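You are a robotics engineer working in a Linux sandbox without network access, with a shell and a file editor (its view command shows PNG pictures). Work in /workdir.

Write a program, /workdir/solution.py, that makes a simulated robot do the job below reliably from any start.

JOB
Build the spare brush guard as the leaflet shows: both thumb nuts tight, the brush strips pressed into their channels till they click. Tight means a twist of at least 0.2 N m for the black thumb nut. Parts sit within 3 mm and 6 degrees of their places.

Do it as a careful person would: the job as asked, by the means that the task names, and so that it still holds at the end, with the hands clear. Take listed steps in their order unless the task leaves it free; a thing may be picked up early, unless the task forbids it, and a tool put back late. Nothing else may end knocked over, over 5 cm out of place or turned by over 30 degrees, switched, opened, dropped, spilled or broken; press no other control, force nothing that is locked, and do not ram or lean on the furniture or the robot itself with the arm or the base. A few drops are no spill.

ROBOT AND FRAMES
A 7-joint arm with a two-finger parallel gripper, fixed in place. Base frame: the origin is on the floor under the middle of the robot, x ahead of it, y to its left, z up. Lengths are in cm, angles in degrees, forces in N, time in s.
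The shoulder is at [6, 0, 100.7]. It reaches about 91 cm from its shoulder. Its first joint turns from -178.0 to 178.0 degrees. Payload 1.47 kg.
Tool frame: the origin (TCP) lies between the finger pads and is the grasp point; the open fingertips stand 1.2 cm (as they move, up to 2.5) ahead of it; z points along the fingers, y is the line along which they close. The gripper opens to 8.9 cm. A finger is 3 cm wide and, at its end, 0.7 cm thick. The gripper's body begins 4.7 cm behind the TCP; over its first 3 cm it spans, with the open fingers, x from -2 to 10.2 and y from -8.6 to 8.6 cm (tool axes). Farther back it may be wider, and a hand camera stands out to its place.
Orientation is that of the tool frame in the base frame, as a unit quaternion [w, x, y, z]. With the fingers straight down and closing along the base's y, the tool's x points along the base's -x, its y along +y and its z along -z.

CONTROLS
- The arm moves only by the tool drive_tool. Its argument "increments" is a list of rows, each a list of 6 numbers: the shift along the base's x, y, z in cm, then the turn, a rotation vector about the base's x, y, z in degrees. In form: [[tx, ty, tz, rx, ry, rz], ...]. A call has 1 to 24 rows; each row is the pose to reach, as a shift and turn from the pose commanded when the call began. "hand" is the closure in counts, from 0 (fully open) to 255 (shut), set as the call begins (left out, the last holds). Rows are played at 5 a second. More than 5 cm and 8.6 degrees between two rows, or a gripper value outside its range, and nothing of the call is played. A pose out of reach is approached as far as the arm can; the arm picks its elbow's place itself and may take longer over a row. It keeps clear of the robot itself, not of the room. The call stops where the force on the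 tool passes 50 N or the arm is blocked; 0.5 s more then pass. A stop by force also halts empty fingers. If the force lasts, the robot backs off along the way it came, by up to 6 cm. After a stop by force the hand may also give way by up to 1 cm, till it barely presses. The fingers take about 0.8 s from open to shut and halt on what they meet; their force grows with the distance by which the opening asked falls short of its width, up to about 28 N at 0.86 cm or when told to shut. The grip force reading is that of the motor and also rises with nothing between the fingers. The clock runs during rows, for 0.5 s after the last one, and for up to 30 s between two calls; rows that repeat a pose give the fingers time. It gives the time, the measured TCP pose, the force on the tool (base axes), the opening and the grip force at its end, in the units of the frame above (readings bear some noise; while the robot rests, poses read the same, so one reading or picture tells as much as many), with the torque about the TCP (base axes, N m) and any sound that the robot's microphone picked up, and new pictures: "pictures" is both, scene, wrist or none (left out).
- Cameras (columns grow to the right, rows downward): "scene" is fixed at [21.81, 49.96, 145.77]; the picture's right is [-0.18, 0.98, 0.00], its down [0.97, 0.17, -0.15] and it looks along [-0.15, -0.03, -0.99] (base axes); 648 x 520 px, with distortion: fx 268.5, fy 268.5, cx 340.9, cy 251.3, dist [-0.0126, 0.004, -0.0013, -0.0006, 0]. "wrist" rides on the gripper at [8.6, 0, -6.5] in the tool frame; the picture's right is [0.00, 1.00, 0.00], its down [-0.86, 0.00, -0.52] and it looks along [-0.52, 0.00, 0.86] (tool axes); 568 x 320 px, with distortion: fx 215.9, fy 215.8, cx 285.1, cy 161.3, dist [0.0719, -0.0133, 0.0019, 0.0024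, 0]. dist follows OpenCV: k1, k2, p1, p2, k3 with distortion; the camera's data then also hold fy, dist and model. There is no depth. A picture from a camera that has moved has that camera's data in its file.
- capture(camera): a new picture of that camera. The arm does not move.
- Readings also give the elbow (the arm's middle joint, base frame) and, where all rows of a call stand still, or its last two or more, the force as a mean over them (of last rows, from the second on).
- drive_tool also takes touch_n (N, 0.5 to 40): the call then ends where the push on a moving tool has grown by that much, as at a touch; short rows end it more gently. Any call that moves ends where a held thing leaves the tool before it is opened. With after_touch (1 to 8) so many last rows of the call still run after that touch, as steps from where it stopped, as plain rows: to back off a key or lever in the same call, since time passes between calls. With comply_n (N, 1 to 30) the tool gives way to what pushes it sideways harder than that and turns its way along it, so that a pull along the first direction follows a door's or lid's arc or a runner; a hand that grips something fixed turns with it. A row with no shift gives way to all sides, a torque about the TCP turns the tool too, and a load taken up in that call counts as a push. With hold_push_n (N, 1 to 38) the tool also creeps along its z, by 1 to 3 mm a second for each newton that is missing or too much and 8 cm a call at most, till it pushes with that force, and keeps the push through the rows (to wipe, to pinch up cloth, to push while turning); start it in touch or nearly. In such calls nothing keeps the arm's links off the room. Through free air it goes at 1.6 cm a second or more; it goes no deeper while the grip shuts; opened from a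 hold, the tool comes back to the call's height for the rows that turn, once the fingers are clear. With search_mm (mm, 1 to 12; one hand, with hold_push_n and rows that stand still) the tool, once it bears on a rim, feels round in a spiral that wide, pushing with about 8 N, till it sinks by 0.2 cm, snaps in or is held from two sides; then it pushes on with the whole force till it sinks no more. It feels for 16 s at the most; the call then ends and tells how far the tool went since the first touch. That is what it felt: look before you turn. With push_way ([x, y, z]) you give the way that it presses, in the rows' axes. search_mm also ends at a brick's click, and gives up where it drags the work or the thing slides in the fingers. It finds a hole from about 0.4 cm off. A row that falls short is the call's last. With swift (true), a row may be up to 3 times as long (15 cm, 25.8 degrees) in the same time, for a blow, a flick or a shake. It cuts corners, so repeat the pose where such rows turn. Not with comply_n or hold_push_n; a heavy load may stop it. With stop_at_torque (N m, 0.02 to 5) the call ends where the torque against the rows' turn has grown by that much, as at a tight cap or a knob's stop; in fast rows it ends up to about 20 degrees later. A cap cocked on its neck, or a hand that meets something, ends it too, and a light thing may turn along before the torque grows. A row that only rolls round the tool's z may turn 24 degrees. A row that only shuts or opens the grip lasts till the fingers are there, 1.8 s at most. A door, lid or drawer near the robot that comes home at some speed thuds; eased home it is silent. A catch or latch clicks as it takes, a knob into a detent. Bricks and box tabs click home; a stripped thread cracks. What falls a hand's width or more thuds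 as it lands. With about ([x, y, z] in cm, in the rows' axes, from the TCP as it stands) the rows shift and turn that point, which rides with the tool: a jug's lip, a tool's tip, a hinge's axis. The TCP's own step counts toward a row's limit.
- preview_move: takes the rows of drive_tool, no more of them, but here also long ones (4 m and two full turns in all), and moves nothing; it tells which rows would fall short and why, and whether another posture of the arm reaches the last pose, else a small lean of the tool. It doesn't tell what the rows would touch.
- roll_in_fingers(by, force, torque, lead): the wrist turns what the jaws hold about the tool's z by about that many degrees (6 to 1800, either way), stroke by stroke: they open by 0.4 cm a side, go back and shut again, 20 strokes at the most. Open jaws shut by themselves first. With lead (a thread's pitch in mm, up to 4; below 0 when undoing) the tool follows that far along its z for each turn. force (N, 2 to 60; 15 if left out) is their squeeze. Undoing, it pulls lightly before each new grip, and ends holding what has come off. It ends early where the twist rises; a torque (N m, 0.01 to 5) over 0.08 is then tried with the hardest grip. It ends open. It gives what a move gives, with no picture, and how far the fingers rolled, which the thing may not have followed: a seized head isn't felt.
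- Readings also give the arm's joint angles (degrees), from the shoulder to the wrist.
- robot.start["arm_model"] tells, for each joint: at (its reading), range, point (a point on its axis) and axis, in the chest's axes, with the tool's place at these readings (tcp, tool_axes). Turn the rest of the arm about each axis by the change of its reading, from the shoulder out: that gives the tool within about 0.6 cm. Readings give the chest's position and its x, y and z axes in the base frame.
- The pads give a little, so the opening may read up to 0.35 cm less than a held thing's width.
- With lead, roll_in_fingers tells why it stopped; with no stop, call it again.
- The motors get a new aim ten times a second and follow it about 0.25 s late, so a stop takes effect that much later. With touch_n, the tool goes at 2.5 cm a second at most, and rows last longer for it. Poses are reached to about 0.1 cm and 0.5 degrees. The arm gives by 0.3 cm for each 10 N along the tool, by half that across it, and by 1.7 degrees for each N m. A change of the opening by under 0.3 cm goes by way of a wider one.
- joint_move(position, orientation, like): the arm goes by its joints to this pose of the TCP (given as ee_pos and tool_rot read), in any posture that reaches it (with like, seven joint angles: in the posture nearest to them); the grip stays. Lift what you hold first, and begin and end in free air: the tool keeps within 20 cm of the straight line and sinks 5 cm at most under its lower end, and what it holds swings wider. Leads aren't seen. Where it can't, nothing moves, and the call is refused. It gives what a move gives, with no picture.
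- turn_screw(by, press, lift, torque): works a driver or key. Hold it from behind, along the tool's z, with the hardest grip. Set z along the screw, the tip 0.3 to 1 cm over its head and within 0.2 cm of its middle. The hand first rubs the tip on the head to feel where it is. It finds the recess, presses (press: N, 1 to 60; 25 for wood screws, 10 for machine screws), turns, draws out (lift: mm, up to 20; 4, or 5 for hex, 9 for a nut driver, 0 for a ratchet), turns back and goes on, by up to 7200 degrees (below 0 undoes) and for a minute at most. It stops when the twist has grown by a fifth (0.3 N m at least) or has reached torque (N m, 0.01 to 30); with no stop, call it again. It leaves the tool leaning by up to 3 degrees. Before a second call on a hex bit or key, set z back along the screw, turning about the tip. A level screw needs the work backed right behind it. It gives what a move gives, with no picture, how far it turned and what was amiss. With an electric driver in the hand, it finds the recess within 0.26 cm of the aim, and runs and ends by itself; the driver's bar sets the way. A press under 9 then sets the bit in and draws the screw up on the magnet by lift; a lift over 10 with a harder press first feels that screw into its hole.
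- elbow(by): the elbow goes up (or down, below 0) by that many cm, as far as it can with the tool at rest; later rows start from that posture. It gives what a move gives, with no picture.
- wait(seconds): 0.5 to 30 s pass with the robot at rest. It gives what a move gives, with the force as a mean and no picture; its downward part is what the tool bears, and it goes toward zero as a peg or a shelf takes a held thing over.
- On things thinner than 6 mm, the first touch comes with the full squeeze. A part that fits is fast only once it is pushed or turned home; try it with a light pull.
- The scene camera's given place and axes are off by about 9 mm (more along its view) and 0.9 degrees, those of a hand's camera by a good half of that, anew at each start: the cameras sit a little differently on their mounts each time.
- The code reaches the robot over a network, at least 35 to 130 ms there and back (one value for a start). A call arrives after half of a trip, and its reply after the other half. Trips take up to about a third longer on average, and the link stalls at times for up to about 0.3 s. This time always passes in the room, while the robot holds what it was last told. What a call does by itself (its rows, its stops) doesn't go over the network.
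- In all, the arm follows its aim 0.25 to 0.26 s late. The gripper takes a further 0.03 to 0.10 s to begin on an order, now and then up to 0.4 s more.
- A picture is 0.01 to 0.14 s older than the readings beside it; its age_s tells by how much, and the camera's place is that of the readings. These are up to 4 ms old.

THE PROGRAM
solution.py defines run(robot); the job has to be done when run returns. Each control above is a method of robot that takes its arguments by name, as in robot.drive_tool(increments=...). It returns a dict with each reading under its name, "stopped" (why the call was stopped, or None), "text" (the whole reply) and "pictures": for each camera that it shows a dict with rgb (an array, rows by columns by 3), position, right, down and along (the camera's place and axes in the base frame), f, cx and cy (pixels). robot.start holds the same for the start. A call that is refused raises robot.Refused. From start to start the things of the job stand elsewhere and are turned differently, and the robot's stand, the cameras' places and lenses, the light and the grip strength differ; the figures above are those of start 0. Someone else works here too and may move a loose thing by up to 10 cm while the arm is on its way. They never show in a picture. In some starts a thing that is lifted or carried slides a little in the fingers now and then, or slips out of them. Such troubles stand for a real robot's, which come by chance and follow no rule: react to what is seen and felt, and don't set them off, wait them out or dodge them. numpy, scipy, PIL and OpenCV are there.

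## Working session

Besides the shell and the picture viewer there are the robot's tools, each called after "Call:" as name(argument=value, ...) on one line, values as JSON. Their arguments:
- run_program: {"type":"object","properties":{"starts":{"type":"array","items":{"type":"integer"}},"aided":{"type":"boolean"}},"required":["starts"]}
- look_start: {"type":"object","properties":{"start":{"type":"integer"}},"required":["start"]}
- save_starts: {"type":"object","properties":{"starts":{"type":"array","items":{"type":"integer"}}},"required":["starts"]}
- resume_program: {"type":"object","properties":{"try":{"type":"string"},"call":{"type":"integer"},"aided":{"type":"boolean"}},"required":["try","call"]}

Start 0 reads:
time: 0.0
ee_pos: [0.12, 43.37, 103.74]
tool_rot: [0.0, 0.0, 1.0, 0.0]
ft_force: [-0.1, 0.6, 0.7]
moment: [-0.02, 0.04, 0.0]
finger_gap: 8.9
gripper_force: 0.1
joint angles: [97.3, -8.0, 0.4, 114.0, 0.0, 74.0, -82.3]
elbow: [5.6, 1.13, 130.54]
chest position: [-0.02, -0.0, 100.71]
chest axes: [[1.0, 0.0002, 0.0], [-0.0002, 1.0, 0.0], [0.0, 0.0, 1.0]]
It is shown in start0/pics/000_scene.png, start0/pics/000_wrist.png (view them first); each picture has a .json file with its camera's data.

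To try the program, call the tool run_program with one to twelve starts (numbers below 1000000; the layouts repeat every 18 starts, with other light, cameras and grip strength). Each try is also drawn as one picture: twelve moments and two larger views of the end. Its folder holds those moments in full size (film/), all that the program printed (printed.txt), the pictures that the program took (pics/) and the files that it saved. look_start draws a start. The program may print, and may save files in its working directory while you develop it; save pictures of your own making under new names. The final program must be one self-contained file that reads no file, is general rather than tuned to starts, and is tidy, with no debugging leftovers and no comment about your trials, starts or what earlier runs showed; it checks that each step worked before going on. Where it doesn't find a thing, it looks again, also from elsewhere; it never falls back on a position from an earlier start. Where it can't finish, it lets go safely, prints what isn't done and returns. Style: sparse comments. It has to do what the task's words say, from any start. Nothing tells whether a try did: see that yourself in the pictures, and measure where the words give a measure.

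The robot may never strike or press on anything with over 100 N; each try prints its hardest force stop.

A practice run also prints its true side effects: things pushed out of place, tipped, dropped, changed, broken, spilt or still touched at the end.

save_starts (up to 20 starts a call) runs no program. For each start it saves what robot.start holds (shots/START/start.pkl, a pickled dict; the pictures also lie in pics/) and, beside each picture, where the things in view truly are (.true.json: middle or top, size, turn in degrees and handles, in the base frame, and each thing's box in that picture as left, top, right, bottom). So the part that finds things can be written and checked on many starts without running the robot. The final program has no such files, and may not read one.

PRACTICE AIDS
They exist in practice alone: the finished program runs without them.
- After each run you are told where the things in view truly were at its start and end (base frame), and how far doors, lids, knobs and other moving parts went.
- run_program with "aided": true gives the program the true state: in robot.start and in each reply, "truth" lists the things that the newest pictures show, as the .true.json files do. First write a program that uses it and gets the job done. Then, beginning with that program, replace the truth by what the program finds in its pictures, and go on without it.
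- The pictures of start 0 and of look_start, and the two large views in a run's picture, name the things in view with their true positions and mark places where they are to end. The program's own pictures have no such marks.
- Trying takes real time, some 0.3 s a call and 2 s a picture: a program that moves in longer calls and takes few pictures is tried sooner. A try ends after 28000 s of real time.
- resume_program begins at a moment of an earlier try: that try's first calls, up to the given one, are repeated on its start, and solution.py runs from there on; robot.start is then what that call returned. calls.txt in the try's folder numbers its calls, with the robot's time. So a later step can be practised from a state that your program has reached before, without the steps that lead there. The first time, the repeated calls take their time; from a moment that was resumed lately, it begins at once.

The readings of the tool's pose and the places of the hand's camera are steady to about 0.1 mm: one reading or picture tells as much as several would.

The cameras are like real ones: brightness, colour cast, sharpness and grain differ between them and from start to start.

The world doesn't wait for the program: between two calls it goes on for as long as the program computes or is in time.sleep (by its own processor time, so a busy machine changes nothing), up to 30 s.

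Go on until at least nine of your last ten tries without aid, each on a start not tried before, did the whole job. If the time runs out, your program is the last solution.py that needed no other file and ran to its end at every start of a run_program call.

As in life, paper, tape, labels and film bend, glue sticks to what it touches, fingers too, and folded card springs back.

```bash
cd /workdir; ls -laR . | head -50; cat start0/pics/*.json
```

```text
.:
total 16
drwxr-xr-x  4 agent agent 4096 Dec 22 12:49 .
drwxr-xr-x 22 root  root  4096 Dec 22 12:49 ..
drwxr-xr-x  2 agent agent 4096 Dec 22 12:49 pics
drwxr-xr-x  3 agent agent 4096 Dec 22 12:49 start0

./pics:
total 8
drwxr-xr-x 2 agent agent 4096 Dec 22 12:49 .
drwxr-xr-x 4 agent agent 4096 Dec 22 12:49 ..

./start0:
total 12
drwxr-xr-x 3 agent agent 4096 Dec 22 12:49 .
drwxr-xr-x 4 agent agent 4096 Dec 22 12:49 ..
drwxr-xr-x 2 agent agent 4096 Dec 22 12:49 pics

./start0/pics:
total 664
drwxr-xr-x 2 agent agent   4096 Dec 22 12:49 .
drwxr-xr-x 3 agent agent   4096 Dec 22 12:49 ..
-rw-r--r-- 1 agent agent    273 Jan  1  1970 000_scene.json
-rw-r--r-- 1 agent agent 427374 Jan  1  1970 000_scene.png
-rw-r--r-- 1 agent agent    269 Jan  1  1970 000_wrist.json
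-rw-r--r-- 1 agent agent 232681 Jan  1  1970 000_wrist.png
{"position": [21.81, 49.96, 145.77], "right": [-0.177, 0.9842, 0.0], "down": [0.9729, 0.175, -0.1509], "along": [-0.1485, -0.0267, -0.9886], "f": 268.5, "cx": 340.9, "cy": 251.3, "fy": 268.5, "dist": [-0.0126, 0.004, -0.0013, -0.0006, 0], "model": "radial", "age_s": 0.114}{"position": [-8.47, 43.39, 110.22], "right": [-0.0003, 1.0, 0.0006], "down": [0.8563, -0.0, 0.5165], "along": [0.5165, 0.0006, -0.8563], "f": 215.9, "cx": 285.1, "cy": 161.3, "fy": 215.8, "dist": [0.0719, -0.0133, 0.0019, 0.0024, 0], "model": "radial", "age_s": 0.027}
```

View /workdir/start0/pics/000_scene.png

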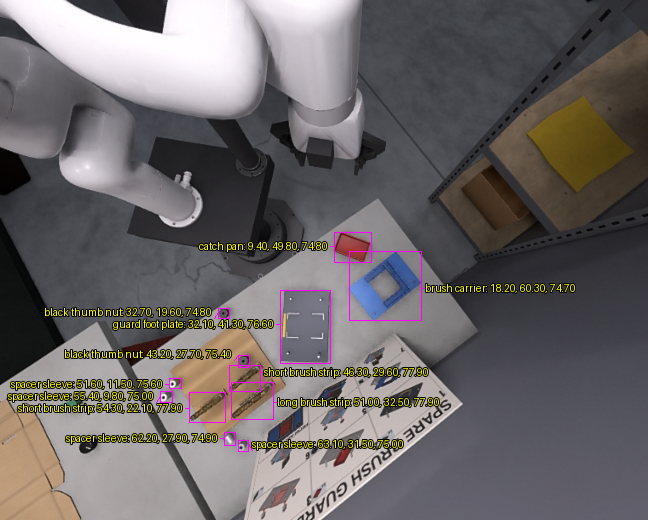

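View /workdir/start0/pics/000_wrist.png

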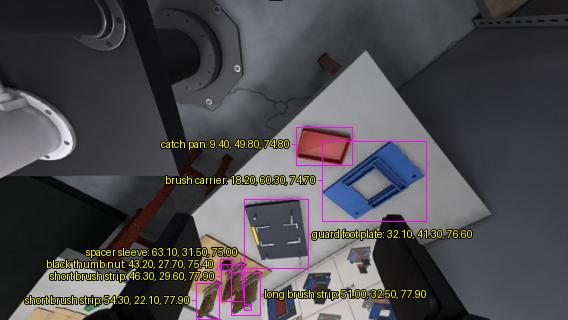

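Call:
save_starts(starts=[0,1,2,3,4,5,6,7,8,9,10,11,12,13,14,15,16,17])

```text
shots/0: start.pkl, pics/000_scene.true.json, pics/000_wrist.true.json
shots/1: start.pkl, pics/000_scene.true.json, pics/000_wrist.true.json
shots/2: start.pkl, pics/000_scene.true.json, pics/000_wrist.true.json
shots/3: start.pkl, pics/000_scene.true.json, pics/000_wrist.true.json
shots/4: start.pkl, pics/000_scene.true.json, pics/000_wrist.true.json
shots/5: start.pkl, pics/000_scene.true.json, pics/000_wrist.true.json
shots/6: start.pkl, pics/000_scene.true.json, pics/000_wrist.true.json
shots/7: start.pkl, pics/000_scene.true.json, pics/000_wrist.true.json
shots/8: start.pkl, pics/000_scene.true.json, pics/000_wrist.true.json
shots/9: start.pkl, pics/000_scene.true.json, pics/000_wrist.true.json
shots/10: start.pkl, pics/000_scene.true.json, pics/000_wrist.true.json
shots/11: start.pkl, pics/000_scene.true.json, pics/000_wrist.true.json
shots/12: start.pkl, pics/000_scene.true.json, pics/000_wrist.true.json
shots/13: start.pkl, pics/000_scene.true.json, pics/000_wrist.true.json
shots/14: start.pkl, pics/000_scene.true.json, pics/000_wrist.true.json
shots/15: start.pkl, pics/000_scene.true.json, pics/000_wrist.true.json
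shots/16: start.pkl, pics/000_scene.true.json, pics/000_wrist.true.json
shots/17: start.pkl, pics/000_scene.true.json, pics/000_wrist.true.json
```

Call:
look_start(start=1)

```text
time: 0.0
ee_pos: [41.69, 26.68, 108.0]
tool_rot: [0.0, 0.0, 1.0, 0.0]
ft_force: [0.0, 0.6, -0.1]
moment: [0.01, -0.02, -0.03]
finger_gap: 8.85
gripper_force: 0.1
joint angles: [37.7, -6.5, -0.8, 105.5, -0.1, 80.9, -143.1]
elbow: [7.75, 1.32, 130.55]
chest position: [0.01, 0.0, 100.68]
chest axes: [[1.0, 0.0002, 0.0], [-0.0002, 1.0, 0.0], [0.0, 0.0, 1.0]]
pictures: runs/002_start1/pics/000_scene.png, runs/002_start1/pics/000_wrist.png
```

```bash
cd /workdir; ls -R shots/0 runs; cat shots/0/pics/000_scene.true.json; echo; python3 -c "
import pickle
d=pickle.load(open('shots/0/start.pkl','rb'))
for k,v in d.items():
    if k!='pictures': print(k,':',v)
for k,v in d['pictures'].items():
    print(k,{a:(b if a!='rgb' else b.shape) for a,b in v.items()})
"; nproc; free -g; python3 -V; pip list 2>/dev/null
```

```text
runs:
002_start1

runs/002_start1:
pics

runs/002_start1/pics:
000_scene.json
000_scene.png
000_wrist.json
000_wrist.png

shots/0:
pics
start.pkl

shots/0/pics:
000_scene.json
000_scene.png
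000_scene.true.json
000_wrist.json
000_wrist.png
000_wrist.true.json
{"time_s": 0.0, "things": [{"name": "guard foot plate", "centre": [32.1, 41.3, 76.6], "size": [18.0, 12.0, 5.2], "yaw": 9.0, "tilt": 0, "foot_top_z": [74.0, 79.2], "box": [280, 290, 330, 363]}, {"name": "catch pan", "centre": [9.4, 49.8, 74.8], "size": [5.6, 8.8, 1.6], "yaw": -11.0, "tilt": 0, "foot_top_z": [74.0, 75.6], "box": [334, 232, 371, 262]}, {"name": "spacer sleeve", "centre": [63.1, 31.5, 75.0], "size": [1.8, 1.8, 2.0], "yaw": -137.0, "tilt": 0, "foot_top_z": [74.0, 76.0], "box": [238, 440, 248, 451]}, {"name": "spacer sleeve", "centre": [55.4, 9.8, 75.0], "size": [1.8, 1.8, 2.0], "yaw": 133.0, "tilt": 0, "foot_top_z": [74.0, 76.0], "box": [160, 391, 172, 402]}, {"name": "spacer sleeve", "centre": [62.2, 27.9, 74.9], "size": [1.8, 1.8, 2.0], "yaw": 139.0, "tilt": 90, "foot_top_z": [73.8, 76.0], "box": [224, 432, 235, 445]}, {"name": "spacer sleeve", "centre": [51.6, 11.5, 75.6], "size": [1.8, 1.8, 2.0], "yaw": -25.0, "tilt": 0, "foot_top_z": [74.6, 76.6], "box": [169, 378, 181, 388]}, {"name": "brush carrier", "centre": [18.2, 60.3, 74.7], "size": [16.4, 10.8, 1.4], "yaw": -43.0, "tilt": 0, "foot_top_z": [74.0, 75.4], "box": [349, 251, 421, 320]}, {"name": "black thumb nut", "centre": [32.7, 19.6, 74.8], "size": [2.5, 2.5, 1.7], "yaw": -78.0, "tilt": 0, "foot_top_z": [74.0, 75.7], "box": [218, 308, 229, 318]}, {"name": "black thumb nut", "centre": [43.2, 27.7, 75.4], "size": [2.5, 2.5, 1.7], "yaw": -121.0, "tilt": 0, "foot_top_z": [74.6, 76.3], "box": [238, 355, 249, 367]}, {"name": "long brush strip", "centre": [51.0, 32.5, 77.9], "size": [1.2, 9.2, 6.7], "yaw": -133.0, "tilt": 0, "foot_top_z": [74.6, 81.3], "box": [231, 382, 273, 419]}, {"name": "short brush strip", "centre": [46.3, 29.6, 77.9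], "size": [6.0, 1.2, 6.7], "yaw": -43.0, "tilt": 0, "foot_top_z": [74.6, 81.3], "box": [229, 365, 260, 391]}, {"name": "short brush strip", "centre": [54.3, 22.1, 77.9], "size": [6.0, 1.2, 6.7], "yaw": -43.0, "tilt": 0, "foot_top_z": [74.6, 81.3], "box": [189, 392, 225, 422]}]}
stopped : None
text : time: 0.0
ee_pos: [0.12, 43.37, 103.74]
tool_rot: [0.0, 0.0, 1.0, 0.0]
ft_force: [-0.1, 0.6, 0.7]
moment: [-0.02, 0.04, 0.0]
finger_gap: 8.9
gripper_force: 0.1
joint angles: [97.3, -8.0, 0.4, 114.0, 0.0, 74.0, -82.3]
elbow: [5.6, 1.13, 130.54]
chest position: [-0.02, -0.0, 100.71]
chest axes: [[1.0, 0.0002, 0.0], [-0.0002, 1.0, 0.0], [0.0, 0.0, 1.0]]
time : 0.0
ee_pos : [0.12, 43.37, 103.74]
tool_rot : [0.0, 0.0, 1.0, 0.0]
ft_force : [-0.1, 0.6, 0.7]
moment : [-0.02, 0.04, 0.0]
finger_gap : 8.9
gripper_force : 0.1
joint angles : [97.3, -8.0, 0.4, 114.0, 0.0, 74.0, -82.3]
elbow : [5.6, 1.13, 130.54]
chest position : [-0.02, -0.0, 100.71]
chest axes : [[1.0, 0.0002, 0.0], [-0.0002, 1.0, 0.0], [0.0, 0.0, 1.0]]
arm_model : {'at': [97.34, -8.01, 0.36, 114.04, 0.05, 73.96, -82.33], 'range': [[-175.0, 175.0], [-116.0, 118.0], [-175.0, 175.0], [-3.0, 181.0], [-175.0, 175.0], [-95.0, 178.0], [-175.0, 175.0]], 'point': [[6.0, 0.0, 0.0], [6.0, 0.0, 0.0], [6.52, -4.05, 29.01], [5.82, 1.1, 29.75], [1.13, 35.85, 27.73], [1.13, 35.85, 27.73], [0.12, 43.38, 18.03]], 'axis': [[0.0, 0.0, 1.0], [-0.9918, -0.1277, 0.0], [0.0178, -0.1382, 0.9903], [-0.991, -0.1339, -0.0009], [-0.1284, 0.9525, -0.2762], [-0.991, -0.1337, -0.0001], [0.0001, 0.0001, -1.0]], 'slides': [False, False, False, False, False, False, False], 'tcp': [0.12, 43.38, 3.05], 'tool_axes': [[-1.0, -0.0002, -0.0001], [-0.0002, 1.0, 0.0001], [0.0001, 0.0001, -1.0]]}
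scene {'position': array([ 21.81,  49.96, 145.77]), 'right': array([-0.177 ,  0.9842,  0.    ]), 'down': array([ 0.9729,  0.175 , -0.1509]), 'along': array([-0.1485, -0.0267, -0.9886]), 'f': 268.5, 'cx': 340.9, 'cy': 251.3, 'fy': 268.5, 'dist': array([-0.0126,  0.004 , -0.0013, -0.0006,  0.    ]), 'model': 'radial', 'age_s': 0.114, 'rgb': (520, 648, 3)}
wrist {'position': array([ -8.47,  43.39, 110.22]), 'right': array([-3.e-04,  1.e+00,  6.e-04]), 'down': array([ 0.8563, -0.    ,  0.5165]), 'along': array([ 5.165e-01,  6.000e-04, -8.563e-01]), 'f': 215.9, 'cx': 285.1, 'cy': 161.3, 'fy': 215.8, 'dist': array([ 0.0719, -0.0133,  0.0019,  0.0024,  0.    ]), 'model': 'radial', 'age_s': 0.027, 'rgb': (320, 568, 3)}
2
               total        used        free      shared  buff/cache   available
Mem:               3           0           3           0           0           3
Swap:              0           0           0
Python 3.13.15
```

View /workdir/runs/002_start1/pics/000_scene.png

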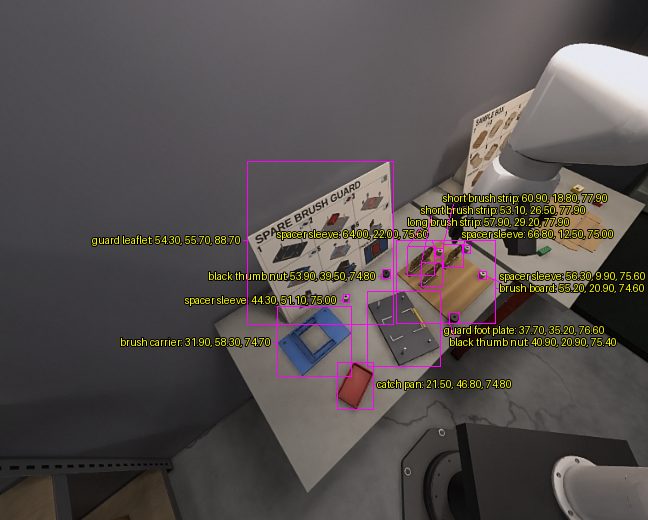

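View /workdir/runs/002_start1/pics/000_wrist.png

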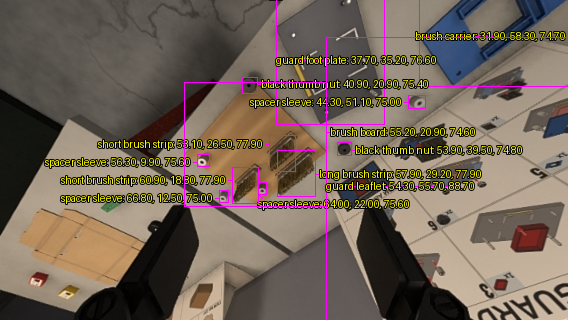

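```bash
cd /workdir; cat > ov.py <<'E'
import pickle, json, numpy as np, cv2
print(cv2.__version__)
S=[];W=[]
for i in range(18):
    d=pickle.load(open(f'shots/{i}/start.pkl','rb'))
    s=d['pictures']['scene'];w=d['pictures']['wrist']
    print('==',i,d['ee_pos'],d['tool_rot'],d['joint angles'],d['chest position'],'cam',s['position'],s['along'],s['f'],s['rgb'].shape,w['f'],w['rgb'].shape)
    T={}
    seen=set()
    for c in ('scene','wrist'):
        for t in json.load(open(f'shots/{i}/pics/000_{c}.true.json'))['things']:
            k=(t['name'],tuple(t['centre']))
            T.setdefault(k,[t,''])[1]+=c[0]
    for k,(t,c) in sorted(T.items()):
        print('   ',t['name'],t['centre'],t['size'],t['yaw'],t['tilt'],t['foot_top_z'],c,{a:b for a,b in t.items() if a not in('name','centre','size','yaw','tilt','foot_top_z','box')})
    a=s['rgb'].copy();cv2.putText(a,str(i),(10,30),0,1,(255,255,0),2);S.append(cv2.resize(a,(648,520)))
    a=w['rgb'].copy();cv2.putText(a,str(i),(10,30),0,1,(255,255,0),2);W.append(cv2.resize(a,(568,320)))
for k in range(3):
    cv2.imwrite(f'pics/ov_s{k}.png',np.vstack([np.hstack(S[k*6+j*3:k*6+j*3+3]) for j in range(2)])[...,::-1])
cv2.imwrite(f'pics/ov_w.png',np.vstack([np.hstack(W[j*3:j*3+3]) for j in range(6)])[...,::-1])
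E
python3 ov.py
```

```text
4.12.0
== 0 [0.12, 43.37, 103.74] [0.0, 0.0, 1.0, 0.0] [97.3, -8.0, 0.4, 114.0, 0.0, 74.0, -82.3] [-0.02, -0.0, 100.71] cam [ 21.81  49.96 145.77] [-0.1485 -0.0267 -0.9886] 268.5 (520, 648, 3) 215.9 (320, 568, 3)
    black thumb nut [32.7, 19.6, 74.8] [2.5, 2.5, 1.7] -78.0 0 [74.0, 75.7] sw {}
    black thumb nut [43.2, 27.7, 75.4] [2.5, 2.5, 1.7] -121.0 0 [74.6, 76.3] sw {}
    brush carrier [18.2, 60.3, 74.7] [16.4, 10.8, 1.4] -43.0 0 [74.0, 75.4] sw {}
    catch pan [9.4, 49.8, 74.8] [5.6, 8.8, 1.6] -11.0 0 [74.0, 75.6] sw {}
    guard foot plate [32.1, 41.3, 76.6] [18.0, 12.0, 5.2] 9.0 0 [74.0, 79.2] sw {}
    long brush strip [51.0, 32.5, 77.9] [1.2, 9.2, 6.7] -133.0 0 [74.6, 81.3] sw {}
    short brush strip [46.3, 29.6, 77.9] [6.0, 1.2, 6.7] -43.0 0 [74.6, 81.3] sw {}
    short brush strip [54.3, 22.1, 77.9] [6.0, 1.2, 6.7] -43.0 0 [74.6, 81.3] sw {}
    spacer sleeve [51.6, 11.5, 75.6] [1.8, 1.8, 2.0] -25.0 0 [74.6, 76.6] sw {}
    spacer sleeve [55.4, 9.8, 75.0] [1.8, 1.8, 2.0] 133.0 0 [74.0, 76.0] sw {}
    spacer sleeve [62.2, 27.9, 74.9] [1.8, 1.8, 2.0] 139.0 90 [73.8, 76.0] sw {}
    spacer sleeve [63.1, 31.5, 75.0] [1.8, 1.8, 2.0] -137.0 0 [74.0, 76.0] sw {}
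== 1 [41.69, 26.68, 108.0] [0.0, 0.0, 1.0, 0.0] [37.7, -6.5, -0.8, 105.5, -0.1, 80.9, -143.1] [0.01, 0.0, 100.68] cam [  5.8   50.08 146.03] [ 0.6248  0.0626 -0.7782] 267.0 (520, 648, 3) 215.9 (320, 568, 3)
    black thumb nut [40.9, 20.9, 75.4] [2.5, 2.5, 1.7] 79.0 0 [74.6, 76.3] sw {}
    black thumb nut [53.9, 39.5, 74.8] [2.5, 2.5, 1.7] -135.0 0 [74.0, 75.7] sw {}
    brush board [55.2, 20.9, 74.6] [22.0, 21.0, 1.2] -45.0 0 [74.0, 75.2] sw {}
    brush carrier [31.9, 58.3, 74.7] [16.4, 10.8, 1.4] -43.0 0 [74.0, 75.4] sw {}
    catch pan [21.5, 46.8, 74.8] [5.6, 8.8, 1.6] 66.0 0 [74.0, 75.6] sw {}
    guard foot plate [37.7, 35.2, 76.6] [18.0, 12.0, 5.2] 28.0 0 [74.0, 79.2] sw {}
    guard leaflet [54.3, 55.7, 88.7] [42.0, 12.1, 29.5] -44.0 0 [74.0, 103.5] sw {}
    long brush strip [57.9, 29.2, 77.9] [1.2, 9.2, 6.7] -135.0 0 [74.6, 81.3] sw {}
    short brush strip [53.1, 26.5, 77.9] [6.0, 1.2, 6.7] -45.0 0 [74.6, 81.3] sw {}
    short brush strip [60.9, 18.8, 77.9] [6.0, 1.2, 6.7] -45.0 0 [74.6, 81.3] sw {}
    spacer sleeve [44.3, 51.1, 75.0] [1.8, 1.8, 2.0] -157.0 0 [74.0, 76.0] sw {}
    spacer sleeve [56.3, 9.9, 75.6] [1.8, 1.8, 2.0] 86.0 0 [74.6, 76.6] sw {}
    spacer sleeve [64.0, 22.0, 75.6] [1.8, 1.8, 2.0] -174.0 0 [74.6, 76.6] sw {}
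    spacer sleeve [66.8, 12.5, 75.0] [1.8, 1.8, 2.0] 58.0 0 [74.0, 76.0] sw {}
== 2 [45.37, 9.2, 103.81] [0.0, 0.0, 1.0, 0.0] [94.2, -40.8, -60.5, 117.9, -34.7, 85.9, -136.2] [0.0, 0.01, 100.7] cam [  5.47  49.8  145.86] [ 0.3731 -0.1532 -0.9151] 274.7 (520, 648, 3) 215.9 (320, 568, 3)
    black thumb nut [23.0, 45.5, 74.8] [2.5, 2.5, 1.7] -101.0 0 [74.0, 75.7] sw {}
    black thumb nut [29.8, 41.0, 74.8] [2.5, 2.5, 1.7] 160.0 0 [74.0, 75.7] sw {}
    brush board [48.8, 30.3, 74.6] [22.0, 21.0, 1.2] -38.0 0 [74.0, 75.2] sw {}
    brush carrier [16.2, 68.6, 74.7] [16.4, 10.8, 1.4] 124.0 0 [74.0, 75.4] sw {}
    catch pan [2.3, 63.7, 74.8] [5.6, 8.8, 1.6] 140.0 0 [74.0, 75.6] sw {}
    connector [58.3, -3.2, 74.8] [4.6, 1.8, 1.7] -57.0 0 [74.0, 75.7] sw {}
    guard foot plate [32.4, 52.3, 76.6] [18.0, 12.0, 5.2] -45.0 0 [74.0, 79.2] sw {}
    long brush strip [50.4, 38.9, 77.9] [1.2, 9.2, 6.7] -128.0 0 [74.6, 81.3] sw {}
    moulded knob [66.5, 4.3, 74.8] [3.2, 3.2, 1.6] -5.0 0 [74.0, 75.6] sw {}Traceback (most recent call last):
  File "/workdir/ov.py", line 15, in <module>
    print('   ',t['name'],t['centre'],t['size'],t['yaw'],t['tilt'],t['foot_top_z'],c,{a:b for a,b in t.items() if a not in('name','centre','size','yaw','tilt','foot_top_z','box')})
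                                      ~^^^^^^^^
KeyError: 'size'
```

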